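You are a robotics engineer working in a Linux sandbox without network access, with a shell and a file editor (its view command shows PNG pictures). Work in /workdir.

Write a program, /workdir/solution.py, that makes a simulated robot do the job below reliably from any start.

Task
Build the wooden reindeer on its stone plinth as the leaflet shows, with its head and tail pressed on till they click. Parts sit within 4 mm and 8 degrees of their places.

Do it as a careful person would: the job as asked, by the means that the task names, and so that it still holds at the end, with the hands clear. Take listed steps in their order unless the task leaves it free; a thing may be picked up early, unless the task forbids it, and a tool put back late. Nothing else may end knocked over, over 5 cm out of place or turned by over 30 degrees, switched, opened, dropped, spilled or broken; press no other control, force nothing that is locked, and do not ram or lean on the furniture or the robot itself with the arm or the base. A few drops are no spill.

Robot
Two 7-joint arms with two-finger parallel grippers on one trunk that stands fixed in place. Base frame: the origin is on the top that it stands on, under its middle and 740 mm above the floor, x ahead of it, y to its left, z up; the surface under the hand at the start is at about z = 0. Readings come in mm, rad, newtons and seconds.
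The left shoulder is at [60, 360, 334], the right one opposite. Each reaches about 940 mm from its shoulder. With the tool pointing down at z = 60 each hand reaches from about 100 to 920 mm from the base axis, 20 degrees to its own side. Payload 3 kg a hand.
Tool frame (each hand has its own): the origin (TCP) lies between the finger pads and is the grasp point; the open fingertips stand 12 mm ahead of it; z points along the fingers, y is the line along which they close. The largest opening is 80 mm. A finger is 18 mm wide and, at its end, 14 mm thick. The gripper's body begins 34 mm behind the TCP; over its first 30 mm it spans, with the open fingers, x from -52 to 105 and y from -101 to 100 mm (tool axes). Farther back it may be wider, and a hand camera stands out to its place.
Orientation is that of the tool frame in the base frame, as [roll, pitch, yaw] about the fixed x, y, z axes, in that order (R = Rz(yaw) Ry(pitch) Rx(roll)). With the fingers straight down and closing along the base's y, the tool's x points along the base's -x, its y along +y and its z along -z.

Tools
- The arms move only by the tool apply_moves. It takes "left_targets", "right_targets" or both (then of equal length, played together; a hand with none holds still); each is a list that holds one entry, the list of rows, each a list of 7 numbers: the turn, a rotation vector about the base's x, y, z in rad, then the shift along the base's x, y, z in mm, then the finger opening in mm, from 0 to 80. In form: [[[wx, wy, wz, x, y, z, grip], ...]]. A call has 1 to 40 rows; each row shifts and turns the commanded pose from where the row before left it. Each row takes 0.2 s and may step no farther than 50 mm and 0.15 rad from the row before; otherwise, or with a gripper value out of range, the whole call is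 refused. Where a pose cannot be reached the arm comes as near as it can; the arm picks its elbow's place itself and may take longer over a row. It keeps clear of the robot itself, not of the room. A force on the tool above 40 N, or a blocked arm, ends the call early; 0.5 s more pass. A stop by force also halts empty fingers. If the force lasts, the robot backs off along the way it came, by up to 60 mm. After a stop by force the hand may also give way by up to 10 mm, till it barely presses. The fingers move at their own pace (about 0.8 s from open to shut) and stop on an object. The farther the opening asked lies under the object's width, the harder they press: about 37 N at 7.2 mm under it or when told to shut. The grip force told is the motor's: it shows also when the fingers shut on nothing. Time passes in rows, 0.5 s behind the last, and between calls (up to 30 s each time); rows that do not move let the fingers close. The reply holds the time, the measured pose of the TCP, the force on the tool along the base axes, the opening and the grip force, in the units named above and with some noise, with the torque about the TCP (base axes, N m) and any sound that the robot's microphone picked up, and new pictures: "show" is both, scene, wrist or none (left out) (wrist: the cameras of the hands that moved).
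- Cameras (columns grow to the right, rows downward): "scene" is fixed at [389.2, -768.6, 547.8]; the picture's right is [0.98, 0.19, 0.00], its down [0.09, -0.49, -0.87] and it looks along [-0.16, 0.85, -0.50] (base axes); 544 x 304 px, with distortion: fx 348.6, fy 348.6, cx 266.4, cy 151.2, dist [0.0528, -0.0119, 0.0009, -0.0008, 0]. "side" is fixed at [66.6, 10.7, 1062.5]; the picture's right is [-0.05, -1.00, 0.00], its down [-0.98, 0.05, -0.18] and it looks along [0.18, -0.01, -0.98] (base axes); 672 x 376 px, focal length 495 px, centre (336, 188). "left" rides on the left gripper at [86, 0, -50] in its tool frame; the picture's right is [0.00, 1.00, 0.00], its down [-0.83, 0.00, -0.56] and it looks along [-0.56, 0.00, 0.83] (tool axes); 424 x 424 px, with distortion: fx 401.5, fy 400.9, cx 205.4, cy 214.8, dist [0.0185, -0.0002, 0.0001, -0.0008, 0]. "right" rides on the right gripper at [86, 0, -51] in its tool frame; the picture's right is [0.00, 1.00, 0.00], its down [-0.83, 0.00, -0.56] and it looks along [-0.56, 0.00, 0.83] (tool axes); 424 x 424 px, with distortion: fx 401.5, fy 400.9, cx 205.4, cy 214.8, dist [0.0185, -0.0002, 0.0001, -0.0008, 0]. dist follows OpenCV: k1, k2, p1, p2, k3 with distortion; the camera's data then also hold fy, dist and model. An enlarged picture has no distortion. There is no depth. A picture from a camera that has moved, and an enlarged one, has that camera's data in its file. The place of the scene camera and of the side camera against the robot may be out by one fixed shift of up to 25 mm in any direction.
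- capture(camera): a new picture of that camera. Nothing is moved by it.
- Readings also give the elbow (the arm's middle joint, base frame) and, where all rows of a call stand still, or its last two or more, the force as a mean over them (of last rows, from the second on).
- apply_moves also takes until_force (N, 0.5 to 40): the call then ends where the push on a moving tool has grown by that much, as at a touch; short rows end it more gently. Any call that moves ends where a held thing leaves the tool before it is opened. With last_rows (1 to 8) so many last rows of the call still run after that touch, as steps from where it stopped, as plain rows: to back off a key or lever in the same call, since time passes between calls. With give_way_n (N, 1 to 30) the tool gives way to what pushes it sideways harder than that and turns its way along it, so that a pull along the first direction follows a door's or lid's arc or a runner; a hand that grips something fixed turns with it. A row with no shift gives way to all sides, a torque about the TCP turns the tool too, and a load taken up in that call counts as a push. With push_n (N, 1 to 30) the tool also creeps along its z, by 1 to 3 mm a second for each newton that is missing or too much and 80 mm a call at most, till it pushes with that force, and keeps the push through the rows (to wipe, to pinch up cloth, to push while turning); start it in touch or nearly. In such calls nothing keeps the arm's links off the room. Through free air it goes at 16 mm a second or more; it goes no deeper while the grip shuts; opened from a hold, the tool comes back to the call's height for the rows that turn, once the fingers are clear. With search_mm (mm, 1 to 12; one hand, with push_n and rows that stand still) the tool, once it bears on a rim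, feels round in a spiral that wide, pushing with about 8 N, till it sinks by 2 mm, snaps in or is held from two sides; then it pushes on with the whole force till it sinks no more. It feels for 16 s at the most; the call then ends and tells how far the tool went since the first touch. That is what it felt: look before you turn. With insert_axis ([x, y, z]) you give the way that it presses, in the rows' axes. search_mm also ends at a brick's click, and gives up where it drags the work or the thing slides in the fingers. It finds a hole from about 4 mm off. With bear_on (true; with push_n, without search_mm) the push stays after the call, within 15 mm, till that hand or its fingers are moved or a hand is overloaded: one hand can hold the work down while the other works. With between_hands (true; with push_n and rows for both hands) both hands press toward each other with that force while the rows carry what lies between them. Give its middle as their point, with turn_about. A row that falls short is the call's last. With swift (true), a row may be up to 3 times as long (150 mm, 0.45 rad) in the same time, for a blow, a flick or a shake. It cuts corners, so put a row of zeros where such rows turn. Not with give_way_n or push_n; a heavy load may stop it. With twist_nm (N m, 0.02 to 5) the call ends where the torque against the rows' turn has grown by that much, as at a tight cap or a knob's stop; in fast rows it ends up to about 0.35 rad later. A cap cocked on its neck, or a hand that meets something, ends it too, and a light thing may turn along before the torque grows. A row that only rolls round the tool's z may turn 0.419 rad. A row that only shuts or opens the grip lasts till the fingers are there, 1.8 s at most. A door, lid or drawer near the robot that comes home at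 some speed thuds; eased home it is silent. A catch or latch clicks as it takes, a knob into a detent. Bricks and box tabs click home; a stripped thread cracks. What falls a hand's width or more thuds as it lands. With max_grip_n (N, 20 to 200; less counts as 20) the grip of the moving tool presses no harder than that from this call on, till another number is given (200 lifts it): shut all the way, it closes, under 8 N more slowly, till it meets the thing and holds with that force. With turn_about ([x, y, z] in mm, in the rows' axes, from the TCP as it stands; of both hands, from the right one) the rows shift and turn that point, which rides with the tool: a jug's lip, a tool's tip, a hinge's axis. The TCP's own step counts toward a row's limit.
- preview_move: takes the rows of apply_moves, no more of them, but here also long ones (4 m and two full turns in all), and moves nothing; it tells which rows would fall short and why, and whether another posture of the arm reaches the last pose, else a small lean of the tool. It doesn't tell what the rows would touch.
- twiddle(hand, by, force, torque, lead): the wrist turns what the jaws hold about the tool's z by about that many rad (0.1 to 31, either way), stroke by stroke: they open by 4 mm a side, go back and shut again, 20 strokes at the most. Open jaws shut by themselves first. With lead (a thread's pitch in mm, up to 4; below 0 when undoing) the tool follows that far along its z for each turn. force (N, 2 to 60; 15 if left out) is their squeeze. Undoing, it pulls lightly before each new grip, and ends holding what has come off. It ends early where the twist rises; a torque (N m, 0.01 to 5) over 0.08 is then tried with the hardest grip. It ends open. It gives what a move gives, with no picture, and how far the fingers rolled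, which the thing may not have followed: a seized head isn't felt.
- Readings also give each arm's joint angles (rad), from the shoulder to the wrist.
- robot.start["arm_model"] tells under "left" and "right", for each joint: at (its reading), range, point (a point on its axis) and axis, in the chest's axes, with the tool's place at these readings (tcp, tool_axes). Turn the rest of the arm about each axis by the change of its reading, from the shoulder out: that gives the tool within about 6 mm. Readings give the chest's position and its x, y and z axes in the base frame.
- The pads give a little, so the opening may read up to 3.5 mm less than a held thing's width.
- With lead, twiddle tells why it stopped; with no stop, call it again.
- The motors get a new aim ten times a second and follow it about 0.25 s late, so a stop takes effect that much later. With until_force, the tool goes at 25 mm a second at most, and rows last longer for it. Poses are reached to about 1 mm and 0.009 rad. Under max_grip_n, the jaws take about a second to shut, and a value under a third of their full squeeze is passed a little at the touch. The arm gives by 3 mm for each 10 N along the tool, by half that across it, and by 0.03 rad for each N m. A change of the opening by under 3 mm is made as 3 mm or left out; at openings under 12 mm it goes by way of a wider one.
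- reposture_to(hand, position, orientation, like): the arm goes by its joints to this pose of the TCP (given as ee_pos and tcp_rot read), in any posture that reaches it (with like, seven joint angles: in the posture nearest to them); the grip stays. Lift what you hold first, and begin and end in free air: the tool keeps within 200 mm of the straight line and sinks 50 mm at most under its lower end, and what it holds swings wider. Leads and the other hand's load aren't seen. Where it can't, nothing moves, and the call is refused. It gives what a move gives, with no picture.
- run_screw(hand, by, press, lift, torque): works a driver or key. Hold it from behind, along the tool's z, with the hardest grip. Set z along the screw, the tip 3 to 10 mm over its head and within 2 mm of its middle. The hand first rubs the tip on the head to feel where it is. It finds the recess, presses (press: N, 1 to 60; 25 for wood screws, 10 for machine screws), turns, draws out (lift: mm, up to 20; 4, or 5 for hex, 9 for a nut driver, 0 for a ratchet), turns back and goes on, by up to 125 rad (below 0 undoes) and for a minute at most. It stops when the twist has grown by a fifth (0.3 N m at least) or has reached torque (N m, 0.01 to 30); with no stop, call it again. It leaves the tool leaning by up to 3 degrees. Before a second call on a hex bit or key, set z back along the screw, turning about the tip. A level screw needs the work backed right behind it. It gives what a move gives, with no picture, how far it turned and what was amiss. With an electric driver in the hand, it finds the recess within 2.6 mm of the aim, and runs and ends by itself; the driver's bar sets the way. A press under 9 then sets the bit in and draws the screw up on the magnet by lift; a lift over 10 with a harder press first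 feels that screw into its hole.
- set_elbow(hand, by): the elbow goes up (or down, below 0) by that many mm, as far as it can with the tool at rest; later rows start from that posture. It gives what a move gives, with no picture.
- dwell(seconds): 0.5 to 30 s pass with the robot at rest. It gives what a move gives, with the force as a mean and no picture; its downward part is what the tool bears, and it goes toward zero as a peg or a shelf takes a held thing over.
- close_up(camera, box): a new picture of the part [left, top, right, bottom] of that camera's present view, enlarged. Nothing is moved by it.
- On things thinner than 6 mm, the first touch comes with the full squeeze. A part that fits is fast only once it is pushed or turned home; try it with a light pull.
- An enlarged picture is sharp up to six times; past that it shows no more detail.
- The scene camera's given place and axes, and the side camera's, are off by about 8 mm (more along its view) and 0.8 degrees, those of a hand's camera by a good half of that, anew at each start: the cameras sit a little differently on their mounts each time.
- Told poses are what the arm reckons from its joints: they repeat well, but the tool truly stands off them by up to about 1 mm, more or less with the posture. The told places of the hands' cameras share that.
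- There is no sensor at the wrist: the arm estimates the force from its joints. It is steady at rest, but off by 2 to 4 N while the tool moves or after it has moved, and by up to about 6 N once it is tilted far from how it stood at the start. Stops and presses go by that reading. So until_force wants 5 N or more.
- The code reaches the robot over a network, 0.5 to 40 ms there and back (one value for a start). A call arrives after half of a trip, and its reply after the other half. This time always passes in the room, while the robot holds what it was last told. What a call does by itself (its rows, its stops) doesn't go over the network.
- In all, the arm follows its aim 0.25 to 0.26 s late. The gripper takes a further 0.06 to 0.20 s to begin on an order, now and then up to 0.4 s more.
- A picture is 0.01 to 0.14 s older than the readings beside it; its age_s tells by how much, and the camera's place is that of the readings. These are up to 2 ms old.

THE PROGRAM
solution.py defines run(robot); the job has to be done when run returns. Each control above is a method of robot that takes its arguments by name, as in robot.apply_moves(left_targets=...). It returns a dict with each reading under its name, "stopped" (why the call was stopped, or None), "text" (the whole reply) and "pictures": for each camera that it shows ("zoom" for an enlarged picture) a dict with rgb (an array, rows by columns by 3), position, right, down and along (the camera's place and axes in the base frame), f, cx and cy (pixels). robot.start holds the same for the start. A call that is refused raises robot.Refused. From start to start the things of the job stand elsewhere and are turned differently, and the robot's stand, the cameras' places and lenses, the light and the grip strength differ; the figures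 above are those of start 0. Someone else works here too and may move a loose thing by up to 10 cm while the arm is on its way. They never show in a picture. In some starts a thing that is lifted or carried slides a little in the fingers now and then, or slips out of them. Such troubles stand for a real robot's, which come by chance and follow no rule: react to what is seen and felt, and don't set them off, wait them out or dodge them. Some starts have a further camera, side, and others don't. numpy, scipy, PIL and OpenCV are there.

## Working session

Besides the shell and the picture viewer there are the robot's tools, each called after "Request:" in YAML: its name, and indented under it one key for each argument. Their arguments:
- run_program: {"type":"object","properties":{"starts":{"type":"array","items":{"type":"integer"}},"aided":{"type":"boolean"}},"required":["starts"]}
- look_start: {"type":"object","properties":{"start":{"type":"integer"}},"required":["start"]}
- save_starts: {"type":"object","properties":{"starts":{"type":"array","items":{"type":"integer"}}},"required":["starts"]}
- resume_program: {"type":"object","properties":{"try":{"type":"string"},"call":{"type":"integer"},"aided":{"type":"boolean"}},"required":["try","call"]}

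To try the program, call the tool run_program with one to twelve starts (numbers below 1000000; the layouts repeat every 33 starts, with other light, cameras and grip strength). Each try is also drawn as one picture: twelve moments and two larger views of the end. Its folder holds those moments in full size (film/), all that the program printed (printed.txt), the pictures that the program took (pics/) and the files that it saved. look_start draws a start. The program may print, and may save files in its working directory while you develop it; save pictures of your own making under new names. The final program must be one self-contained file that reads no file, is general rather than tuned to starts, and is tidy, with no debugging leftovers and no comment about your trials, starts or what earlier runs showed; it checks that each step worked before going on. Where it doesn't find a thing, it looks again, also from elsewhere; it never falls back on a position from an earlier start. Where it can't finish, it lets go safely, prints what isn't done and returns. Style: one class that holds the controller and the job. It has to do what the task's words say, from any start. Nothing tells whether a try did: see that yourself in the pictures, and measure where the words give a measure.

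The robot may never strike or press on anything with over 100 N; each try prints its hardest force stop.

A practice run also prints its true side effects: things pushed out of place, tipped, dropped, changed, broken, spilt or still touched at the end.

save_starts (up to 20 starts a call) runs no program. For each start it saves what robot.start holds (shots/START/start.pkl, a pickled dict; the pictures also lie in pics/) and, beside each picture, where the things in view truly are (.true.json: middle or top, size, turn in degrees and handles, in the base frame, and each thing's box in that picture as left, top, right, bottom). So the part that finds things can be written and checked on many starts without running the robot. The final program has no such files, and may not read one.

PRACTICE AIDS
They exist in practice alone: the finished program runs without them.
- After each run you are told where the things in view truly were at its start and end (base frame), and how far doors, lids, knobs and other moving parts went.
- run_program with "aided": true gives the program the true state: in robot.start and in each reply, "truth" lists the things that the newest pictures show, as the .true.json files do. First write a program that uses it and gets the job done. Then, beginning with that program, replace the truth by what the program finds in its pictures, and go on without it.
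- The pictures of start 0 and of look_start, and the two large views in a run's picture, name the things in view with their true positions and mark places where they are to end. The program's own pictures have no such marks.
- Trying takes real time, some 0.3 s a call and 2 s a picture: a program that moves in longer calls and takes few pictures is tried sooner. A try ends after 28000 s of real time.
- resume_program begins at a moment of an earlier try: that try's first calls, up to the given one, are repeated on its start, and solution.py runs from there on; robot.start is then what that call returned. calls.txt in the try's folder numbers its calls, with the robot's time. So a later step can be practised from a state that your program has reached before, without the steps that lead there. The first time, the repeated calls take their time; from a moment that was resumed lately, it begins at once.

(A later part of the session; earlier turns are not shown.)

```bash
cd /workdir && wc -l dev/*.py && cat dev/mk.sh && cat dev/a_geom.py dev/a2_parts.py dev/consts.py
```

```text
   194 dev/a2_parts.py
   189 dev/a_geom.py
   346 dev/b2_find.py
   137 dev/b_vis.py
   124 dev/base.py
   266 dev/c_motion.py
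    32 dev/calib0.py
    20 dev/cam0.py
    60 dev/consts.py
   592 dev/d_job.py
    40 dev/data.py
   113 dev/dbg.py
    35 dev/kin0.py
    12 dev/mont.py
    40 dev/ortho.py
    31 dev/plantest.py
    61 dev/shapefit.py
    38 dev/shapes0.py
    26 dev/sum.py
    19 dev/t1.py
  2375 total
#!/bin/bash
cd /workdir/dev; cat a_geom.py a2_parts.py consts.py b_vis.py b2_find.py c_motion.py d_job.py dbg.py "$@" > ../solution.py
import copy
import functools
import itertools
from types import SimpleNamespace as Record

import cv2
import numpy as np
from scipy.spatial import ConvexHull
from scipy.spatial.transform import Rotation

X, Y, Z = np.eye(3)
HANDS = ("left", "right")
OTHER = {"left": "right", "right": "left"}


# ---------------------------------------------------------------- geometry

def unit(v):
    v = np.asarray(v, float)
    return v / np.maximum(np.linalg.norm(v, axis=-1, keepdims=True), 1e-12)


def spin(vector):
    """Rotation matrices of rotation vectors."""
    return Rotation.from_rotvec(vector).as_matrix()


def spin_of(matrix):
    """Rotation vectors of rotation matrices."""
    return Rotation.from_matrix(matrix).as_rotvec()


def turn(axis, degrees):
    return spin(np.multiply.outer(np.radians(degrees), axis))


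def swing(a, b):
    """The shortest rotation that takes direction a to direction b."""
    return Rotation.align_vectors([b], [a])[0].as_matrix()


def angle(a, b):
    """Degrees between directions."""
    return np.degrees(np.arccos(np.clip((unit(a) * unit(b)).sum(-1), -1, 1)))


def frame(position=(0, 0, 0), axes=np.eye(3)):
    """4 x 4 poses from positions and rotation matrices."""
    position, axes = np.asarray(position, float), np.asarray(axes, float)
    pose = np.zeros(np.broadcast_shapes(position.shape[:-1], axes.shape[:-2]) + (4, 4))
    pose[..., :3, :3], pose[..., :3, 3], pose[..., 3, 3] = axes, position, 1
    return pose


def inverse(pose):
    axes = np.swapaxes(pose[..., :3, :3], -1, -2)
    return frame(-(axes @ pose[..., :3, 3:])[..., 0], axes)


def carry(pose, points):
    """Points of a frame, given in the frame that its pose is given in."""
    points = np.asarray(points, float)
    if points.ndim == 1:
        return pose[..., :3, :3] @ points + pose[..., :3, 3]
    return points @ np.swapaxes(pose[..., :3, :3], -1, -2) + pose[..., None, :3, 3]


def shifted(pose, shift):
    return frame(shift) @ pose


def nudged(pose, twist, pivot):
    """A pose turned by twist[:3] about a pivot and shifted by twist[3:]."""
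    axes = spin(twist[:3])
    return frame(pivot + twist[3:] - axes @ pivot, axes) @ pose


def twist_between(a, b, point=(0, 0, 0)):
    """Turn from pose a to pose b, and the shift of a point that rides with them."""
    return np.r_[spin_of(b[:3, :3] @ a[:3, :3].T), carry(b, point) - carry(a, point)]


def box_distance(points, pose, half):
    """Signed distance of points from a box."""
    d = np.abs((points - pose[:3, 3]) @ pose[:3, :3]) - half
    return np.sqrt((np.maximum(d, 0) ** 2).sum(-1)) + np.minimum(d.max(-1), 0)


# ---------------------------------------------------------------- shapes

CORNERS = np.array(list(itertools.product((-1, 1), repeat=3)), float)


def solid(points, tone, pose=np.eye(4), paint=False):
    """A convex piece: its planes, its box, and samples along its edges."""
    local = np.asarray(points, float)
    points = carry(pose, local)
    hull = ConvexHull(points)
    samples = []
    for face, (corners, neighbours) in enumerate(zip(hull.simplices, hull.neighbors)):
        for k, other in enumerate(neighbours):
            n1, n2 = hull.equations[face, :3], hull.equations[other, :3]
            if other > face and n1 @ n2 < 0.99999:
                a, b = points[np.delete(corners, k)]
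                length = np.linalg.norm(b - a)
                count = int(np.ceil(length / (1.5 + length / 60)))
                samples += [np.r_[a + (b - a) * (i + 0.5) / count, (b - a) / length, n1, n2, length / count]
                            for i in range(count)]
    low, high = local.min(0), local.max(0)
    return Record(points=points[hull.vertices], tone=tone, paint=paint, edges=np.array(samples),
                  planes=np.unique(hull.equations.round(6), axis=0),
                  box=(pose @ frame((low + high) / 2), (high - low) / 2))


def block(size, centre, tone, radius=0.0, axes=np.eye(3)):
    """A box, with rounded edges if a radius is given."""
    steps = np.radians(np.linspace(0, 90, 4 if radius > 2 else 3))
    octant = np.array([[np.cos(a) * np.cos(b), np.sin(a) * np.cos(b), np.sin(b)] for a in steps for b in steps])
    points = (CORNERS[:, None] * (np.array(size) / 2 - radius + radius * octant)).reshape(-1, 3)
    return solid(np.unique(points.round(6), axis=0), tone, frame(centre, axes))


def turned(profile, foot, tone, axes=np.eye(3), squash=1.0, paint=False):
    """A body of revolution about its z from (radius, height) pairs."""
    around = np.radians(np.arange(0, 360, 18))
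    points = [[squash * r * np.cos(a), r * np.sin(a), z] for r, z in profile for a in around]
    return solid(points, tone, frame(foot, axes), paint)


def ball(radius, centre, tone):
    return block([2 * radius] * 3, centre, tone, radius)


def disc(radius, centre, tone, axes=np.eye(3)):
    """A round mark or hole on a face."""
    return turned([(radius, -0.05), (radius, 0.05)], centre, tone, axes, paint=True)


def square(side, centre):
    """A square hole in a level face."""
    return solid(CORNERS * [side / 2, side / 2, 0.05], "hole", frame(centre), paint=True)


def tine(a, b, width, thickness):
    """A flat branch between two points of the y-z plane."""
    a, b = np.r_[0, a], np.r_[0, b]
    return block([thickness, width, np.linalg.norm(b - a)], (a + b) / 2, "white", 1.0, swing(Z, b - a))


def shape(solids, boxes=None):
    """The model of a thing, joined from convex pieces."""
    bulk = [s for s in solids if not s.paint]
    edges, tones = [], []
    for s in solids:
        keep = np.ones(len(s.edges), bool)
        for other in bulk:
            if other is not s:
                depth = (s.edges[:, :3] @ other.planes[:, :3].T + other.planes[:, 3]).max(1)
                keep &= depth > (0.2 if other.tone == s.tone else -0.2)
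        edges.append(s.edges[keep])
        tones += [s.tone] * keep.sum()
    edges, points = np.vstack(edges), np.vstack([s.points for s in bulk])
    centre = (points.min(0) + points.max(0)) / 2
    skin = edges[np.unique((edges[:, :3] // 5), axis=0, return_index=True)[1], :3]
    return Record(solids=solids, skin=skin, corners=points[ConvexHull(points).vertices], centre=centre,
                  radius=np.linalg.norm(points - centre, axis=1).max(),
                  planes=np.vstack([s.planes for s in bulk]),
                  starts=np.cumsum([0] + [len(s.planes) for s in bulk[:-1]]),
                  boxes=boxes or [s.box for s in bulk],
                  points=edges[:, :3], tangents=edges[:, 3:6], faces=edges[:, 6:12].reshape(-1, 2, 3),
                  lengths=edges[:, 12], tones=np.array(tones))


def hidden(points, eye, model, pose, margin):
    """Which points a thing, swollen by a margin, hides from an eye."""
    back = inverse(pose)
    points, eye = carry(back, points), carry(back, eye)
    rays = eye - points
    along = np.clip(((model.centre - points) * rays).sum(1) / (rays * rays).sum(1), 0, 1)
    near = np.linalg.norm(points + along[:, None] * rays - model.centre, axis=1) < model.radius + margin + 1
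    result = np.zeros(len(points), bool)
    if near.any():
        slope = rays[near] @ model.planes[:, :3].T + 1e-9
        cut = (margin - points[near] @ model.planes[:, :3].T - model.planes[:, 3]) / slope
        enter = np.maximum.reduceat(np.where(slope < 0, cut, 0), model.starts, axis=1)
        leave = np.minimum.reduceat(np.where(slope > 0, cut, 1), model.starts, axis=1)
        result[near] = (np.maximum(enter, 0) < np.minimum(leave, 1)).any(1)
    return result


def plinth_shape():
    top = [[sx * x, sy * y] for sx in (-1, 1) for sy in (-1, 1) for x, y in ((100, 45), (85, 60))]
    return shape([solid([[*p, z] for p in top for z in (-22, 0)], "stone")]
                 + [disc(4.2, [x, y, 0], "hole") for x in (-40, 40) for y in (-15, 15)])


def leg_shape():
    tenon = [[sx * a, sy * a, z] for sx in (-1, 1) for sy in (-1, 1) for a, z in ((5, 70), (5, 82.5), (3.5, 84))]
    solids = [block([16, 40, 18], [0, 0, 61], "wood", 2), solid(tenon, "pale")]
    for y in (-15, 15):
        solids += [turned([(6.8, 0), (5.5, 9)], [0, y, 0], "dark"),
                   turned([(5.5, 9), (7.1, 54)], [0, y, 0], "wood"),
                   turned([(2.7, -14), (3.7, -13), (3.7, 0)], [0, y, 0], "pale")]
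    return shape(solids)


def body_shape():
    return shape([block([128, 42, 40], [0, 0, 20], "wood", 8),
                  turned([(10.5, 38), (9.5, 72)], [43, 0, 0], "wood"),
                  turned([(4, 72), (4, 82), (3, 83)], [43, 0, 0], "pale"),
                  disc(3.8, [-48, 0, 40], "hole"), square(11, [-40, 0, 0]), square(11, [40, 0, 0])]
                 + [disc(3, [x, y, 40.1], "white") for x, y in ((-34, -6), (-28, 8), (-16, -7), (-4, 7), (8, -6))])


def collar_shape():
    wall = ((17.3, -6), (17.3, 6), (12.3, 6), (11.1, 4.8), (11.1, -4.8), (12.3, -6))
    return shape([solid([[r * np.cos(a), r * np.sin(a), z] for a in np.radians([start, start + 18]) for r, z in wall], "red")
                  for start in range(0, 360, 18)], boxes=[(np.eye(4), np.array([17.0, 17.0, 6.0]))])


def head_shape():
    solids = [block([36, 34, 32], [0, 0, 16], "wood", 3.4),
              turned([(13.3, 17), (9, 42.2), (5.8, 46)], [0, 0, 14.5], "wood", turn(Y, 90)),
              ball(5, [46, 0, 17.3], "dark"), disc(4.3, [0, 0, 0], "hole")]
    for side in (-1, 1):
        solids += [square(6.6, [-2, side * 8.5, 32]), disc(2.1, [9, side * 17.1, 22], "dark", turn(X, 90)),
                   turned([(1.9, 0), (5.1, 7), (0.8, 18.2)], [-13, side * 16, 24], "ear", turn(X, -side * 65), 0.4)]
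    return shape(solids)


def antler_shape():
    return shape([block([6.2, 6.2, 13], [0, 0, -5.5], "white", 0.8), block([8, 9, 12], [0, 0, 6], "white", 1.2),
                  tine((-0.2, 10), (16.4, 34.3), 5.2, 6), tine((15.7, 31), (20.4, 65.2), 4.8, 6),
                  tine((15.4, 31.2), (39.6, 44), 4.6, 6), tine((17.5, 46.3), (4, 59.2), 4.8, 6)])


def tail_shape():
    return shape([turned([(6, 0), (8.5, 7), (8, 16), (2, 28)], [0, 0, 0], "white"),
                  turned([(2.5, -12), (3.5, -11), (3.5, 0)], [0, 0, 0], "pale")])


def board_shape():
    return shape([block([270, 280, 18], [0, 0, -9], "board")])


def sheet_shape():
    """The leaflet, which stands like a tent; the origin is the middle of its front foot."""
    side = ((0, 0), (90, 265), (135, 265), (195, 0))
    return shape([solid([[x, y, z] for y in (-210, 210) for x, z in side], "paper")],
                 boxes=[(frame(axes=turn(Y, 19)) @ frame([60, 0, 140]), np.array([66, 216, 146])),
                        (frame([145, 0, 135]), np.array([55, 216, 135]))])


@functools.lru_cache(None)
def hand_shape(gap, camera):
    """The gripper in its tool frame, with or without its camera."""
    solids = [solid([[sx * x, sy * 102, z] for sx in (-1, 1) for sy in (-1, 1) for x, z in ((19, -34), (31, -112))], "hand"),
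              block([24, 30, 32], [-41, 0, -66], "hand")]
    solids += [block([26, 26, 26], [93, 0, -67], "hand", 0, turn(Y, -34))] * camera
    pad = [(9, -6.5), (9, 9), (6, 12.3)]
    shank = [(9, 8, -6.5), (9, 15, -6.5), (10.5, 11, -34), (10.5, 26.5, -34), (10.5, 26.5, -22)]
    for side in (-1, 1):
        solids += [solid([[sx * x, side * (gap / 2 + y), z] for sx in (-1, 1) for x, z in pad for y in (0, 14.5)], "hand"),
                   solid([[sx * x, side * (gap / 2 + y), z] for sx in (-1, 1) for x, y, z in shank], "hand")]
    return shape(solids)


def finger_points(gap):
    """Points on both fingers in the tool frame."""
    finger = [(x, y, z) for x in (-9, -3, 3, 9) for y in (0, 7, 14.5) for z in (-6, 1.5, 9) if y != 7 or abs(x) == 9]
    finger += [(x, y, 12.3) for x in (-6, 0, 6) for y in (0, 7, 14.5)]
    finger += [(x, y, z) for x in (-10.5, 0, 10.5) for y, z in ((11, -15), (21, -15), (11, -26), (26.5, -24))]
    return np.array([(x, side * (gap / 2 + y), z) for side in (-1, 1) for x, y, z in finger])


# ---------------------------------------------------------------- arms

REST_POSTURE = np.array([0, -0.1, 0, 2.3, 0, 0.8, -0.6])
# Balls (x, y, z, radius) that fill the gripper's body and the wrist, in the tool frame, and an arm's foot.
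PALM_BALLS = np.array([(x, y, -39, 5) for x in (-14, 0, 14) for y in np.linspace(-96, 96, 17)]
                      + [(0, y, -53, 19.5) for y in np.linspace(-83, 83, 13)]
                      + [(0, y, -86, 31) for y in np.linspace(-72, 72, 7)]
                      + [(-41, 0, -66, 23), (93, 0, -67, 22), (70, 0, -82, 9), (50, 0, -90, 9)], float)
WRIST_BALLS = np.array([(0, 0, -250, 50), (0, 0, -207, 56), (0, 0, -165, 50), (0, 0, -130, 46), (0, 64, -134, 29)], float)
BULK_BALLS = np.array([(0, y, -70, 38) for y in (-68, -34, 0, 34, 68)]
                      + [(93, 0, -67, 23), (-41, 0, -66, 23), (0, 45, -8, 25), (0, -45, -8, 25), (0, 0, -8, 25)], float)
FOOT_BALLS = np.array([(0, 0, 10, 88), (0, 0, 75, 76), (0, 0, 145, 66), (0, 0, 210, 66), (-80, 0, 45, 88)], float)


def arm_model(told, chest):
    """Joint axes and ranges of an arm, in the base frame."""
    axes = unit(np.array(told["axis"]) @ chest[:3, :3].T)
    u, _, v = np.linalg.svd(np.array(told["tool_axes"]).T)
    low, high = np.array(told["range"]).T
    return Record(at=np.array(told["at"]), low=low, high=high, points=carry(chest, told["point"]), axes=axes,
                  cross=np.cross(np.eye(3), axes[:, None]), tool=chest @ frame(told["tcp"], u @ v))


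def forward(arm, joints):
    """Tool poses, joint points and joint axes of many postures."""
    count = len(joints)
    axes, shift = np.tile(np.eye(3), (count, 1, 1)), np.zeros((count, 3))
    points, directions = np.empty((2, count, 7, 3))
    sine, versine = np.sin(joints - arm.at), 1 - np.cos(joints - arm.at)
    for i, cross in enumerate(arm.cross):
        points[:, i], directions[:, i] = axes @ arm.points[i] + shift, axes @ arm.axes[i]
        axes = axes @ (np.eye(3) + sine[:, i, None, None] * cross + versine[:, i, None, None] * (cross @ cross))
        shift = points[:, i] - axes @ arm.points[i]
    return frame(shift, axes) @ arm.tool, points, directions


def solve(arm, goals, joints, rounds=30, margin=0.12):
    """Postures near the given ones that reach the goal poses, and which of them do."""
    low, high = arm.low + margin, arm.high - margin
    joints, miss = np.clip(joints, low, high), np.full(len(joints), np.inf)
    live = np.arange(len(joints))
    for _ in range(rounds):
        tool, points, directions = forward(arm, joints[live])
        error = np.hstack([(goals[live, :3, 3] - tool[:, :3, 3]) / 300,
                           spin_of(goals[live, :3, :3] @ tool[:, :3, :3].transpose(0, 2, 1))])
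        miss[live] = np.linalg.norm(error, axis=1)
        busy = miss[live] > 5e-4
        if not busy.any():
            break
        jacobian = np.concatenate([np.cross(directions, tool[:, None, :3, 3] - points) / 300, directions], 2)[busy]
        live, error = live[busy], error[busy]
        error *= np.minimum(1, 0.7 / miss[live])[:, None]
        for _ in range(2):
            step = (jacobian @ np.linalg.solve(jacobian.transpose(0, 2, 1) @ jacobian + 2e-3 * np.eye(6), error[..., None]))[..., 0]
            jacobian = jacobian * ~((joints[live] <= low) & (step < 0) | (joints[live] >= high) & (step > 0))[..., None]
        joints[live] = np.clip(joints[live] + step, low, high)
    return joints, miss < 2e-3


def link_balls(arm, joints):
    """Tool poses, and the arm as balls from the shoulder to the fingers: centres and radii."""
    tool, points, axes = forward(arm, joints)
    shoulder, upper, elbow, wrist = (points[:, i] for i in (1, 2, 3, 4))
    forearm = axes[:, 4] * np.sign(((wrist - elbow) * axes[:, 4]).sum(1))[:, None]
    balls = [(shoulder + 68 * axes[:, 1], 64), (shoulder - 68 * axes[:, 1], 64), (shoulder, 66),
             (0.7 * shoulder + 0.3 * upper, 62), (0.35 * shoulder + 0.65 * upper, 62),
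             (elbow + 52 * axes[:, 3], 60), (elbow - 52 * axes[:, 3], 60), (wrist - 310 * forearm, 62),
             (wrist - 230 * forearm, 60), (wrist - 120 * forearm + 45 * axes[:, 5], 55),
             (wrist - 120 * forearm - 45 * axes[:, 5], 55), (wrist + 68 * axes[:, 5], 56),
             (wrist - 68 * axes[:, 5], 56), (wrist, 58)]
    on_tool = np.vstack([WRIST_BALLS, BULK_BALLS])
    centres = np.concatenate([np.stack([c for c, _ in balls], 1), carry(tool, on_tool[:, :3])], 1)
    return tool, centres, np.r_[[r for _, r in balls], on_tool[:, 3]]


def distance(centres, radii, obstacles, cap=40.0):
    """For each set of balls, its least distance (up to cap) from obstacles: boxes swollen by a radius."""
    result = np.full(len(centres), float(cap))
    middle = centres.mean(1)
    reach = (np.linalg.norm(centres - middle[:, None], axis=2) + radii).max(1)
    for pose, half, swell in obstacles:
        near = box_distance(middle, pose, half) - reach - swell < result
        if near.any():
            result[near] = np.minimum(result[near], (box_distance(centres[near], pose, half) - radii).min(1) - swell)
    return result


def slab(low, high):
    """An upright obstacle between two corners."""
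    return frame(np.add(low, high) / 2), np.subtract(high, low) / 2, 0.0



def finger_room(tools, gap, obstacles, cap=40.0):
    return distance(carry(tools, finger_points(gap)), 0.0, obstacles, cap)


def palm_room(tools, obstacles, cap=40.0):
    return distance(carry(tools, PALM_BALLS[:, :3]), PALM_BALLS[:, 3], obstacles, cap)


def backed(tools, length):
    """Tool poses drawn back along the fingers."""
    return tools @ frame([0, 0, -length])


def boxes_of(thing, swell=0.0):
    return [(thing.pose @ pose, half, swell) for pose, half in thing.model.boxes]


PARKED = np.array([0.0, -0.6, 0.0, 2.1, 0.0, 1.4, 0.0])


# ---------------------------------------------------------------- the kit

PLINTH_TOP, BOARD_TOP = 22.0, 18.0
FLOORS = (0, BOARD_TOP)
ORDER = ("leg", "leg", "body", "collar", "head", "antler", "antler", "tail")
MODELS = {"plinth": plinth_shape(), "board": board_shape(), "sheet": sheet_shape(), "leg": leg_shape(), "body": body_shape(),
          "collar": collar_shape(), "head": head_shape(), "antler": antler_shape(), "tail": tail_shape()}
ROUND, HALF_ROUND = range(0, 360, 15), range(0, 180, 15)
SAME, FLIPPED, SPUN = (frame(axes=turn(Z, yaws)) for yaws in ([0], [0, 180], ROUND))

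# tone: the material that gives it away.        twins: its symmetries.
# rests: (what points down, how deep it sticks in a board, yaws).
# lays: the sides on which it may be laid down.
# holds: (point, closing axis, width, how far the pads may sit off the point, cost).
# parent, seats: where it belongs.              tips: its points that meet the parent first.
# depth: how far it slides home from there.     clicks: whether it has to be pressed till it clicks.
PARTS = {
    "leg": Record(
        tone="wood", twins=FLIPPED, rests=[(-Z, 14, HALF_ROUND), (X, 0, ROUND), (Y, 0, ROUND)],
        lays=[X], holds=[((0, 0, 58), X, 16, 7, 0), ((0, 0, 48), Y, 44, 9, 0.8), ((0, 0, 22), Y, 43, 9, 1.5)],
        parent="plinth", seats=frame([[-40, 0, 0], [40, 0, 0]]), tips=[(0, -15, -14), (0, 15, -14)], depth=14, clicks=False),
    "body": Record(
        tone="wood", twins=SAME, rests=[(-Z, 0, ROUND), (Y, 0, ROUND), (-Y, 0, ROUND), ((-0.4, 0, 0.9), 0, ROUND)],
        lays=[-Z, Y, -Y], holds=[((-3, 0, 22), Y, 42, 9, 0), ((-3, 0, 20), Z, 40, 9, 1), ((43, 0, 57), X, 20, 5, 3)],
        parent="plinth", seats=frame([0, 0, 70]) @ FLIPPED, tips=[(-40, 0, 0), (40, 0, 0)], depth=14, clicks=False),
    "collar": Record(
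        tone="red", twins=np.vstack([SPUN, frame(axes=turn(X, 180)) @ SPUN]),
        rests=[(-Z, 0, [0]), ((0.4, 0, -0.9), 0, ROUND), ((1, 0, -1), 0, ROUND), (X, 0, HALF_ROUND)],
        lays=[-Z, X], holds=[((0, 0, 0), Y, 36, 7, 0), ((-9, 0, 0), Z, 12, 7, 2)],
        parent="body", seats=frame([[43, 0, 46]]), tips=[(0, 0, -6)], depth=43, clicks=False),
    "head": Record(
        tone="wood", twins=SAME,
        rests=[(-Z, 0, ROUND), (Z, 0, ROUND), (-X, 0, ROUND), ((0, 0.9, -0.45), 0, ROUND), ((0, -0.9, -0.45), 0, ROUND)],
        lays=[-Z, Z, -X], holds=[((2, 0, 15), Y, 34, 9, 0), ((3, 0, 16), Z, 32, 7, 1), ((16.5, 0, 17.3), X, 69, 4, 1.5)],
        parent="body", seats=frame([[43, 0, 72]]), tips=[(0, 0, 0)], depth=11, clicks=True),
    "antler": Record(
        tone="white", twins=SAME, rests=[(-Z, 12, ROUND), (X, 0, ROUND), (-X, 0, ROUND)],
        lays=[X, -X], holds=[((0, 17, 39), X, 6, 6, 0), ((0, 8, 22), (0, 0.826, -0.564), 5.2, 9, 2)],
        parent="head", seats=frame([[-2, 8.5, 32], [-2, -8.5, 32]]) @ FLIPPED, tips=[(0, 0, -12)], depth=12, clicks=False),
    "tail": Record(
        tone="white", twins=SPUN, rests=[(-Z, 12, [0]), (X, 0, ROUND)],
        lays=[X], holds=[((0, 0, 11.5), Y, 17, 6, 0), ((0, 0, 8), Z, 40, 6, 2)],
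        parent="body", seats=frame([[-48, 0, 40]]), tips=[(0, 0, -12)], depth=12, clicks=True)}

# How far a fit may move a thing: three turns (rad) and three shifts (mm).
LOOSE = (0.15, 0.15, 0.3, 10, 10, 6)
LEVEL = (0.002, 0.002, 0.1, 15, 15, 0.3)
KNOWN = (0.01, 0.01, 0.02, 1.5, 1.5, 0.7)
SEATED = (0.05, 0.05, 0.1, 2, 2, 3)
HELD = (0.04, 0.15, 0.04, 4, 1.5, 4)
FIRM = (0.005, 0.02, 0.005, 0.5, 0.3, 0.5)

BLUSH = np.array([0.83, -0.55])
APPROACH, LIFT = 45.0, 60.0
ATTEMPTS = 10
```

```bash
cd /workdir && cat dev/b_vis.py dev/b2_find.py
```

```text
# ---------------------------------------------------------------- pictures

def make_view(picture, hand):
    """An enlarged picture with its told camera pose, as brightness and two colour differences."""
    u, _, v = np.linalg.svd(np.array([picture["right"], picture["down"], picture["along"]]).T)
    red, green, blue = picture["rgb"].astype(np.float32).transpose(2, 0, 1)
    colours = np.dstack([(red + green + blue) / 3, red - green, (red + green) / 2 - blue])
    told = frame(picture["position"], u @ v)
    return Record(hand=hand, told=told, pose=told, rgb=picture["rgb"], colours=cv2.GaussianBlur(colours, (0, 0), 0.8),
                  f=picture["f"], centre=np.array([picture["cx"], picture["cy"]]), blinds=[])


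def project(view, points):
    local = (points - view.pose[:3, 3]) @ view.pose[:3, :3]
    return view.f * local[..., :2] / np.maximum(local[..., 2:], 1) + view.centre


def unproject(view, pixel, height):
    """Where a pixel's ray meets a level plane."""
    ray = view.pose[:3, :3] @ np.r_[(pixel - view.centre) / view.f, 1]
    return view.pose[:3, 3] + ray * (height - view.pose[2, 3]) / ray[2]


def sample(image, pixels):
    pixels = pixels.astype(np.float32)
    return cv2.remap(image, pixels[..., 0], pixels[..., 1], cv2.INTER_LINEAR, borderMode=cv2.BORDER_REPLICATE)


def outline(view, model, pose, others=()):
    """The contour samples of a thing that a view shows, with their outward normals in the picture."""
    eye = view.pose[:3, 3]
    facing = (model.faces * (carry(inverse(pose), eye) - model.points)[:, None]).sum(2)
    index = np.flatnonzero(facing[:, 0] * facing[:, 1] < 0)
    points = carry(pose, model.points[index])
    pixels = project(view, points)
    keep = ((pixels > 4) & (pixels < np.array(view.colours.shape[1::-1]) - 5)).all(1)
    for blind, at, margin in [(model, pose, -0.2), *others, *view.blinds]:
        keep[keep] = ~hidden(points[keep], eye, blind, at, margin)
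    index, points, pixels = index[keep], points[keep], pixels[keep]
    across = np.cross(model.tangents[index] @ pose[:3, :3].T, unit(points - eye))
    foreshortening = np.linalg.norm(across, axis=1)
    across *= np.sign((across * (model.faces[index].sum(1) @ pose[:3, :3].T)).sum(1))[:, None]
    flat = (across @ view.pose[:3, :3])[:, :2]
    depth = (points - eye) @ view.pose[:3, 2]
    return Record(points=points, pixels=pixels, normals=unit(flat), tones=model.tones[index], scale=view.f / depth,
                  across=across / np.maximum(np.linalg.norm(flat, axis=1), 1e-9)[:, None],
                  weights=np.minimum(model.lengths[index] * foreshortening, 2.0))


def find_edges(view, line, reach):
    """Along each contour normal: where the picture has edges (mm outward), and how clear they are."""
    steps = np.arange(-reach - 2, reach + 3)
    tangents = line.normals[:, ::-1] * [-1, 1]
    rays = line.pixels[:, None] + steps[:, None] * line.normals[:, None]
    profile = sum(sample(view.colours, rays + k * tangents[:, None]) for k in (-2, 0, 2)) / 3
    change = profile[:, 2:] - profile[:, :-2]
    level = profile[:, 1:-1, :1] + 12
    change[..., 1:] -= change[..., :1] * profile[:, 1:-1, 1:] / level
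    slope = np.linalg.norm(change * [1, 2.5, 2.0], axis=2)
    before, peak, after = slope[:, :-2], slope[:, 1:-1], slope[:, 2:]
    is_peak = (peak >= before) & (peak > after)
    offsets = steps[2:-2] + 0.5 * (before - after) / np.minimum(before - 2 * peak + after, -1e-9) * is_peak
    contrast = is_peak * peak / level[:, 1:-1, 0]
    clarity = contrast ** 2 / (contrast ** 2 + 0.08 ** 2) * np.sqrt(contrast / contrast.max(1, keepdims=True).clip(1e-6))
    return offsets / line.scale[:, None], clarity


def match(view, line):
    """The share of a contour that lies on clear edges."""
    if line.weights.sum() < 8:
        return 0.0
    offsets, clarity = find_edges(view, line, 4)
    width = np.hypot(0.35, 0.7 / line.scale)[:, None]
    return float((clarity * np.exp(-0.5 * (offsets / width) ** 2)).max(1) @ line.weights / line.weights.sum())


def fit(views, things, widths=(2.0, 1.2, 0.7, 0.4), mounts=None):
    """Move things, and each view a little, till the models' contours lie on the pictures' edges.

    A thing's slack (radians and mm about its pivot, in its slack_axes) holds it to where it was expected.
    With mounts (a correction of each hand camera's place) those are fitted too.
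    """
    hands = list(mounts or ())
    view_at, mount_at = 6 * len(things), 6 * (len(things) + len(views))
    expected = [thing.pose for thing in things]
    stiffness = np.diag(np.r_[np.zeros(view_at), np.tile(np.repeat([0.0008, 0.3], 3), len(views)) ** -2,
                              np.tile(np.repeat([0.012, 8.0], 3), len(hands)) ** -2.0] if hands else
                        np.r_[np.zeros(view_at), np.tile(np.repeat([0.0008, 0.3], 3), len(views)) ** -2])
    for i, thing in enumerate(things):
        axes = np.kron(np.eye(2), thing.slack_axes)
        stiffness[6 * i:6 * i + 6, 6 * i:6 * i + 6] = axes @ np.diag(np.array(thing.slack, float) ** -2) @ axes.T
    state = np.zeros(len(stiffness))
    for k, hand in enumerate(hands):
        state[mount_at + 6 * k:mount_at + 6 * k + 6] = twist_between(np.eye(4), mounts[hand])
    rest = [view.pose for view in views]
    for width in widths:
        rows, found, weights, blur = [], [], [], []
        for j, view in enumerate(views):
            for i, thing in enumerate(things):
                line = outline(view, thing.model, thing.pose, [(o.model, o.pose, -0.2) for o in things if o is not thing])
                if len(line.points) < 4:
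                    continue
                spread = np.hypot(width, 0.7 / line.scale)
                offsets, clarity = find_edges(view, line, int(np.ceil(2.6 * (spread * line.scale).mean())))
                row = np.zeros((len(offsets), len(state)))
                row[:, 6 * i:6 * i + 6] = np.hstack(
                    [np.cross(line.points - carry(thing.pose, thing.pivot), line.across), line.across])
                camera = -np.hstack([np.cross(line.points - view.pose[:3, 3], line.across) @ view.pose[:3, :3],
                                     line.across @ view.pose[:3, :3]])
                row[:, view_at + 6 * j:view_at + 6 * j + 6] = camera
                if hands:
                    k = mount_at + 6 * hands.index(view.hand)
                    row[:, k:k + 6] = camera
                rows.append(row)
                found.append((offsets, clarity))
                weights.append(line.weights / np.hypot(0.7, 1 / line.scale) ** 2)
                blur.append(spread[:, None])
        step = np.zeros(len(state))
        for _ in range(6 if rows else 0):
            normal, pull = stiffness.copy(), -stiffness @ state
            for row, (offsets, clarity), weight, spread in zip(rows, found, weights, blur):
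                belief = clarity * np.exp(-0.5 * ((offsets - (row @ step)[:, None]) / spread) ** 2)
                total = belief.sum(1) + 1e-12
                trusted = row.T * (weight * total / (total + 0.15))
                normal += trusted @ row
                pull += trusted @ ((belief * offsets).sum(1) / total)
            step = np.linalg.solve(normal, pull)
        state += step
        for i, thing in enumerate(things):
            thing.pose = nudged(expected[i], state[6 * i:6 * i + 6], carry(expected[i], thing.pivot))
        for k, hand in enumerate(hands):
            mounts[hand] = nudged(np.eye(4), state[mount_at + 6 * k:mount_at + 6 * k + 6], np.zeros(3))
        for j, view in enumerate(views):
            base = view.told @ mounts[view.hand] if hands else rest[j]
            view.pose = base @ nudged(np.eye(4), state[view_at + 6 * j:view_at + 6 * j + 6], np.zeros(3))



# ---------------------------------------------------------------- finding things

def make_thing(kind, pose, slack=LOOSE):
    model = MODELS[kind]
    return Record(kind=kind, model=model, pose=pose, pivot=model.centre, slack_axes=np.eye(3), slack=slack)


def fitted(views, thing, widths):
    """A copy of a thing, fitted to views that stay as they are."""
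    thing = copy.copy(thing)
    fit([copy.copy(view) for view in views], [thing], widths)
    return thing


def shows(view, point, border=20):
    pixel = project(view, point)
    return bool(((pixel > border) & (pixel < np.array(view.rgb.shape[1::-1]) - border)).all())


def middle(thing):
    return carry(thing.pose, thing.model.centre)


def lowest(thing):
    return carry(thing.pose, thing.model.corners)[:, 2].min()


def fallen(thing):
    """A part as it is expected after it has been let go: on the table below."""
    return make_thing(thing.kind, shifted(thing.pose, min(0, BOARD_TOP / 2 - lowest(thing)) * Z))


def without(things, thing):
    return [other for other in things if other is not thing]


def grid(centre, half, cell, height):
    """A level square of cells; its columns run along x and its rows along y."""
    count = np.round(2 * np.broadcast_to(half, 2) / cell).astype(int)
    return Record(low=np.array(centre[:2]) - cell * (count - 1) / 2, size=tuple(count.tolist()), cell=cell, height=height)


def cast(view, points, plan):
    """The cells of a grid that points cover in a view."""
    eye = view.pose[:3, 3]
    scale = (eye[2] - plan.height) / np.maximum(eye[2] - points[..., 2:], 10)
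    return (eye[:2] + (points[..., :2] - eye[:2]) * scale - plan.low) / plan.cell


def fill(image, cells, value=1):
    cv2.fillConvexPoly(image, cv2.convexHull((cells * 8).astype(np.int32)), value, shift=3)


def flatten(view, plan):
    """A view laid flat on a grid: the logarithms of its colours, and which cells it shows."""
    lens = np.array([[view.f, 0, view.centre[0]], [0, view.f, view.centre[1]], [0, 0, 1]])
    eye = view.pose[:3, 3]
    warp = lens @ view.pose[:3, :3].T @ np.array([plan.cell * X, plan.cell * Y, np.r_[plan.low, plan.height] - eye]).T
    clear = np.ones(view.rgb.shape[:2], np.uint8)
    for model, pose, _ in view.blinds:
        for piece in model.solids:
            points = carry(pose, piece.points)
            if ((points - eye) @ view.pose[:3, 2]).min() > 5:
                fill(clear, project(view, points), 0)
    blur = max(0.6, 0.5 * plan.cell * view.f * abs(view.pose[2, 2]) / (eye[2] - plan.height))
    logs = np.log(cv2.GaussianBlur(view.rgb.astype(np.float32), (0, 0), blur) + 4)
    flags = cv2.WARP_INVERSE_MAP | cv2.INTER_LINEAR
    return (cv2.warpPerspective(logs, warp, plan.size, flags=flags, borderMode=cv2.BORDER_REPLICATE),
            cv2.warpPerspective(cv2.erode(clear, np.ones((13, 13))), warp, plan.size, flags=flags) > 0)


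def tint(logs):
    """Red over green, and green over blue."""
    return logs[..., :2] - logs[..., 1:]


def ramp(value, low, high):
    return np.clip((value - low) / (high - low), 0, 1).astype(np.float32)


def table_tint(views):
    """The tint that one camera gives the table, whose green fills most of its views."""
    flat = [flatten(view, grid((330, 0), (280, 600), 5, 0)) for view in views]
    tints = np.vstack([tint(logs)[seen] for logs, seen in flat])
    blush = tints @ BLUSH
    return np.median(tints[blush < np.percentile(blush, 12) + 0.04], 0)


def usual(image, span):
    """The median of an image's values (0 to 2.5) round each cell."""
    return cv2.medianBlur(np.clip(image * 100, 0, 255).astype(np.uint8), int(span / 2) * 2 + 1) / 100


def tone_map(logs, tone, table, cell):
    """How much each cell looks like a material, from 0 to 1, judged against the table's tint and the cells nearby."""
    colour = tint(logs) - table
    warmth, blush = colour.sum(2), colour @ BLUSH
    green = ramp(blush, 0.085, 0.045)
    if tone == "stone":
        return (1 - green) * ramp(warmth, 0.45, 0.12)
    if tone == "board":
        return (1 - green) * ramp(warmth, -0.05, 0.15)
    if tone == "open":
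        return np.maximum(green, ramp(warmth, 0.12, 0.2))
    if tone == "table":
        return green
    if tone == "red":
        return ramp(blush, 0.32, 0.48)
    warmer = warmth - np.clip(usual(warmth + 0.27 * green, 110 / cell), 0.17, 0.45)
    if tone == "wood":
        return ramp(warmer, 0.05, 0.17) * ramp(blush, 0.48, 0.32)
    blue = logs[..., 2] - 3.05
    return ramp(blue - usual(blue, 44 / cell), 0.04, 0.26) * ramp(warmer, 0.05, -0.05) * ramp(blush, 0.02, 0.07)


def pattern(inside, free, cell):
    """A template that gives the mean inside a silhouette less the mean round it; free cells don't count."""
    reach = 2 * int(round(max(4 / cell, 2))) + 1
    ring = (cv2.dilate(inside, cv2.getStructuringElement(cv2.MORPH_ELLIPSE, (reach, reach))) > inside) & ~free
    return (inside / max(inside.sum(), 1) - ring / max(ring.sum(), 1)).astype(np.float32)


def mosaic(views, plan, tone, tints):
    """The mean of a material's map over views (a half where none shows a cell), its highest value, and what is shown."""
    flat = [flatten(view, plan) for view in views]
    maps = np.array([tone_map(logs, tone, tints[view.hand], plan.cell) * seen for view, (logs, seen) in zip(views, flat)])
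    count = sum(seen for _, seen in flat)
    return ((maps.sum(0) + 0.05) / (count + 0.1)).astype(np.float32), maps.max(0), count > 0


def find_slab(image, plan, kind, yaws=range(0, 180, 3)):
    """The best place of a thing's footprint in a mosaic: its score and pose. That place is wiped out."""
    model, best = MODELS[kind], (-2, None)
    count = int(np.linalg.norm(model.corners[:, :2], axis=1).max() / plan.cell) + 6
    for yaw in yaws:
        inside = np.zeros((2 * count + 1,) * 2, np.uint8)
        fill(inside, (model.corners @ turn(Z, yaw).T)[:, :2] / plan.cell + count)
        scores = cv2.filter2D(image, -1, pattern(inside, inside > 0, plan.cell), borderType=cv2.BORDER_REPLICATE)
        _, score, _, cell = cv2.minMaxLoc(scores)
        if score > best[0]:
            best = score, frame([*(plan.low + np.array(cell) * plan.cell), plan.height], turn(Z, yaw))
    fill(image, (carry(best[1], model.corners)[:, :2] - plan.low) / plan.cell, 0.3)
    return best


def find_plinth(views, tints):
    """The plinth, as the best of a few stone-coloured patches, or None."""
    plan = grid((370, 0), (380, 700), 4, PLINTH_TOP)
    image, found = mosaic(views, plan, "stone", tints)[0], []
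    for _ in range(4):
        score, pose = find_slab(image, plan, "plinth")
        thing = make_thing("plinth", pose, LOOSE)
        rated = [agreement([view], fitted([view], thing, (6, 4, 2.5, 1.5, 1))) for view in views if shows(view, middle(thing))]
        found.append((score + max(rated, default=0), thing))
    score, thing = max(found, key=lambda pair: pair[0])
    return thing if score > 0.9 else None


def find_room(views, tints):
    """Where the table's free top ends ahead, to the left and to the right, and the pose of the leaflet."""
    plan = grid((400, 0), (500, 900), 4, 0)
    green = cv2.morphologyEx((mosaic(views, plan, "table", tints)[1] > 0.5).astype(np.uint8), cv2.MORPH_OPEN, np.ones((5, 5)))
    xs, ys = (plan.low[k] + plan.cell * np.flatnonzero(green.sum(k) > 12) for k in (0, 1))
    closed = 1 - mosaic(views, plan, "open", tints)[1]
    rows, columns = np.indices(closed.shape) * plan.cell + plan.low[::-1, None, None]
    closed[(columns < 300) | (columns > xs[-1]) | (rows > ys[-1]) | (rows < ys[0])] = 0.45
    return Record(far=xs[-1], left=ys[-1], right=ys[0], sheet=find_slab(closed, plan, "sheet", range(-6, 7, 2))[1])


def resting(model, rests):
    """The poses in which a part stands, sticks or lies on the plane z = 0, with its middle over the origin."""
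    poses = []
    for down, sunk, yaws in rests:
        for axes in turn(Z, np.array(yaws)) @ swing(down, -Z):
            poses.append(frame([*-(axes @ model.centre)[:2], -(model.corners @ axes[2]).min() - sunk], axes))
    return np.array(poses)


def hunt(views, kind, centre, reach, tints, floors):
    """Poses near a place in which a part's silhouette fits the colours of views, best first, with their scores."""
    model, tone = MODELS[kind], PARTS[kind].tone
    cell = float(np.clip(model.radius / 30, 0.8, 1.8))
    poses = np.vstack([frame([*centre[:2], floor]) @ resting(model, PARTS[kind].rests) for floor in floors])
    height = carry(poses, model.centre)[:, 2].mean()
    pieces = [(s.tone == tone, carry(poses, s.points)) for s in model.solids if not s.paint]
    steps, total, weight = int(reach / cell), 0, 0
    for view in views:
        eye = view.pose[:3, 3]
        half = model.radius * 1.3 * np.linalg.norm(eye - [*centre[:2], height]) / (eye[2] - height) + 10
        small = grid(centre, half, cell, height)
        large = grid(centre, (small.size[0] / 2 + steps) * cell, cell, height)
        logs, seen = flatten(view, large)
        share = cv2.resize(seen.astype(np.float32), (5, 5), interpolation=cv2.INTER_AREA)[1:4, 1:4].mean()
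        if share < 0.6:
            continue
        image = np.where(seen, tone_map(logs, tone, tints[view.hand], cell), np.float32(0.3))
        cells, scores = [(main, cast(view, points, small)) for main, points in pieces], []
        for k in range(len(poses)):
            labels = np.zeros(small.size, np.uint8)
            for main, points in sorted(cells, key=lambda piece: piece[0]):
                fill(labels, points[k], 1 + main)
            scores.append(cv2.matchTemplate(image, pattern(labels >> 1, labels > 0, cell), cv2.TM_CCORR))
        total, weight = total + share ** 3 * np.array(scores), weight + share ** 3
    if not weight:
        return []
    scores = total.reshape(len(poses), -1) / weight
    shifts = (np.array(np.unravel_index(scores.argmax(1), total.shape[1:]))[::-1].T - steps) * cell
    poses = frame(np.c_[shifts, np.zeros(len(poses))]) @ poses
    return [(scores[k].max(), poses[k]) for k in np.argsort(-scores.max(1))]


def spots(views, tone, tints, inside):
    """Places where views show a patch of a material's colour and of a part's size, largest first."""
    found = []
    for view in views:
        plan = grid(unproject(view, view.centre, 30), 360, 1.5, 30)
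        logs, seen = flatten(view, plan)
        mask = (tone_map(logs, tone, tints[view.hand], plan.cell) > 0.55) & seen
        _, _, stats, centres = cv2.connectedComponentsWithStats(mask.astype(np.uint8))
        found += [(area, plan.low + centre * plan.cell) for area, centre in zip(stats[1:, 4] * plan.cell ** 2, centres[1:])
                  if 90 < area < 12000]
    places = []
    for _, place in sorted(found, key=lambda spot: -spot[0]):
        if inside(place) and all(np.linalg.norm(place - other) > 24 for other in places):
            places.append(place)
    return places


def agreement(views, thing, others=()):
    """How well a thing's contour lies on edges in those views that show it, from 0 to 1."""
    lines = [outline(view, thing.model, thing.pose, [(o.model, o.pose, -0.2) for o in others]) for view in views]
    lengths = np.array([line.weights.sum() for line in lines])
    return float(lengths @ [match(view, line) for view, line in zip(views, lines)] / (lengths.sum() + 15))


def identify(views, kind, centre, reach, tints, others, tries, floors=FLOORS):
    """The part of a kind that fits views best near a place, with a score from 0 to 1; or None."""
    tried, best = [], None
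    for score, pose in hunt(views, kind, centre, reach, tints, floors):
        if len(tried) == tries or score < 0.22:
            break
        thing = make_thing(kind, pose)
        if any(apart(thing, other) < 0.2 * thing.model.radius for other in tried):
            continue
        tried.append(thing)
        thing = fitted([view for view in views if shows(view, middle(thing))], thing, (2.5, 1.5, 0.9, 0.6))
        thing.score = 0.7 * agreement(views, thing, others) + 0.3 * score
        if best is None or thing.score > best.score:
            best = thing
    return best


def apart(a, b):
    """How far two poses of a part differ, in mm at the part's worst corner, given its symmetries."""
    corners = a.model.corners[::8]
    return np.linalg.norm(carry(a.pose @ PARTS[a.kind].twins, corners) - carry(b.pose, corners), axis=2).max(1).min()


def find_parts(views, wanted, tints, inside, known, decoys=()):
    """The wanted parts (a list of kinds), as far as views show them in places that known things don't fill.

    Decoys are finds that a closer look didn't bear out; the like of them counts for less.
    """
    found = []
    for tone in sorted({PARTS[kind].tone for kind in wanted}):
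        for place in spots(views, tone, tints, inside):
            found += [identify(views, kind, place, 26, tints, known, 2) for kind in sorted(set(wanted)) if PARTS[kind].tone == tone]
    wanted, found, parts = list(wanted), list(filter(None, found)), []
    for thing in found:
        thing.score -= 0.08 * sum(decoy.kind == thing.kind and overlap(decoy, thing) for decoy in decoys)
    for thing in sorted(found, key=lambda thing: -thing.score):
        if thing.kind in wanted and thing.score > 0.36 and not any(overlap(thing, other) for other in [*parts, *known]):
            wanted.remove(thing.kind)
            parts.append(thing)
    return parts


def overlap(a, b):
    """Whether two things fill much the same place."""
    return any((np.min([box_distance(carry(p.pose, p.model.skin), q.pose @ pose, half) for pose, half in q.model.boxes], 0) < 2).mean() > 0.3
               for p, q in ((a, b), (b, a)))


# ---------------------------------------------------------------- grasps

@functools.lru_cache(None)
def grasps(kind):
    """Ways to hold a part: tool poses in its frame by direction and by offset of the pads, their widths and costs."""
    own = boxes_of(make_thing(kind, np.eye(4)))
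    offsets = np.array([(x, 0, z) for z in (0, 2, -2.5, -4.8, -6.5, -8.2) for x in (0, -3, 3, -6, 6)], float)
    poses, widths, costs = [], [], []
    for point, axis, width, play, cost in PARTS[kind].holds:
        axes = (swing(Y, axis) @ turn(Y, ROUND)[:, None] @ turn(Z, [0, 180])).reshape(-1, 3, 3)
        tools = frame(point, axes)[:, None] @ frame(offsets - 3 * Z)
        flat = tools.reshape(-1, 4, 4)
        room = np.minimum.reduce([palm_room(flat, own) - 4, finger_room(flat, width + 2, own)]
                                 + [finger_room(backed(flat, back), width + 10, own) - 1 for back in (0, 8, 16, 26)])
        poses.append(tools)
        widths += [width] * len(tools)
        costs.append(np.where(room.reshape(len(tools), -1) > 0, cost + (offsets ** 2).sum(1) / play ** 2, np.inf))
    return np.vstack(poses), np.array(widths), np.vstack(costs)


def grasp_costs(kind, poses, obstacles, margin, slant):
    """The cost of each grasp on a part at each of these poses, by direction, offset and pose.

    The fingers open by a margin on each side; a tool that slants by that many degrees costs 1.
    """
    holds, widths, own = grasps(kind)
    costs = np.full(own.shape + (len(poses),), np.inf)
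    tools = poses @ holds[:, None, 0]
    slants = angle(tools[..., :3, 2], -Z)
    way, pose = np.nonzero((slants < 92) & np.isfinite(own).any(1)[:, None])
    tools = tools[way, pose]
    sweep = np.minimum.reduce([palm_room(t, obstacles, 20) for t in (backed(tools, APPROACH), shifted(tools, 70 * Z))])
    hopeful = (sweep > 3) & (palm_room(tools, obstacles, 0) > -8)
    for width in np.unique(widths):
        index = np.flatnonzero(hopeful & (widths[way] == width))
        k, offset = np.nonzero(np.isfinite(own[way[index]]))
        k = index[k]
        tools = poses[pose[k]] @ holds[way[k], offset]
        room = finger_room(tools, width + 2 * margin, obstacles, 5)
        k, offset, tools, room = (array[room > 0.9] for array in (k, offset, tools, room))
        for gap, at in ((width, tools), (width, shifted(tools, 12 * Z)), (width + 2 * margin, backed(tools, 12)),
                        (width + 2 * margin, backed(tools, 28))):
            room = np.minimum(room, finger_room(at, gap, obstacles, 5))
        palm = np.minimum.reduce([sweep[k], palm_room(tools, obstacles, 20), palm_room(shifted(tools, 25 * Z), obstacles, 20)])
        cost = 0.5 * (1 - room / 5) ** 2 + 1.5 * (1 - palm / 20) ** 3 + (slants[way[k], pose[k]] / slant) ** 2
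        costs[way[k], offset, pose[k]] = np.where((room > 0.9) & (palm > 2.5), cost, np.inf)
    return costs


def course(tools, rises):
    """For each grasp, the tool's poses: drawn back, at the part, and risen with it."""
    return np.stack([backed(tools, APPROACH), tools, shifted(tools, np.outer(rises, Z))], 1)


def upright_twin(thing):
    """A round part's pose, spun about its axis so that its y is level."""
    axis = thing.pose[:3, 2]
    if len(PARTS[thing.kind].twins) < len(SPUN) or angle(axis * np.sign(axis[2]), Z) < 3:
        return thing.pose
    level = unit(np.cross(Z, axis))
    return frame(thing.pose[:3, 3], np.column_stack([np.cross(level, axis), level, axis]))
```

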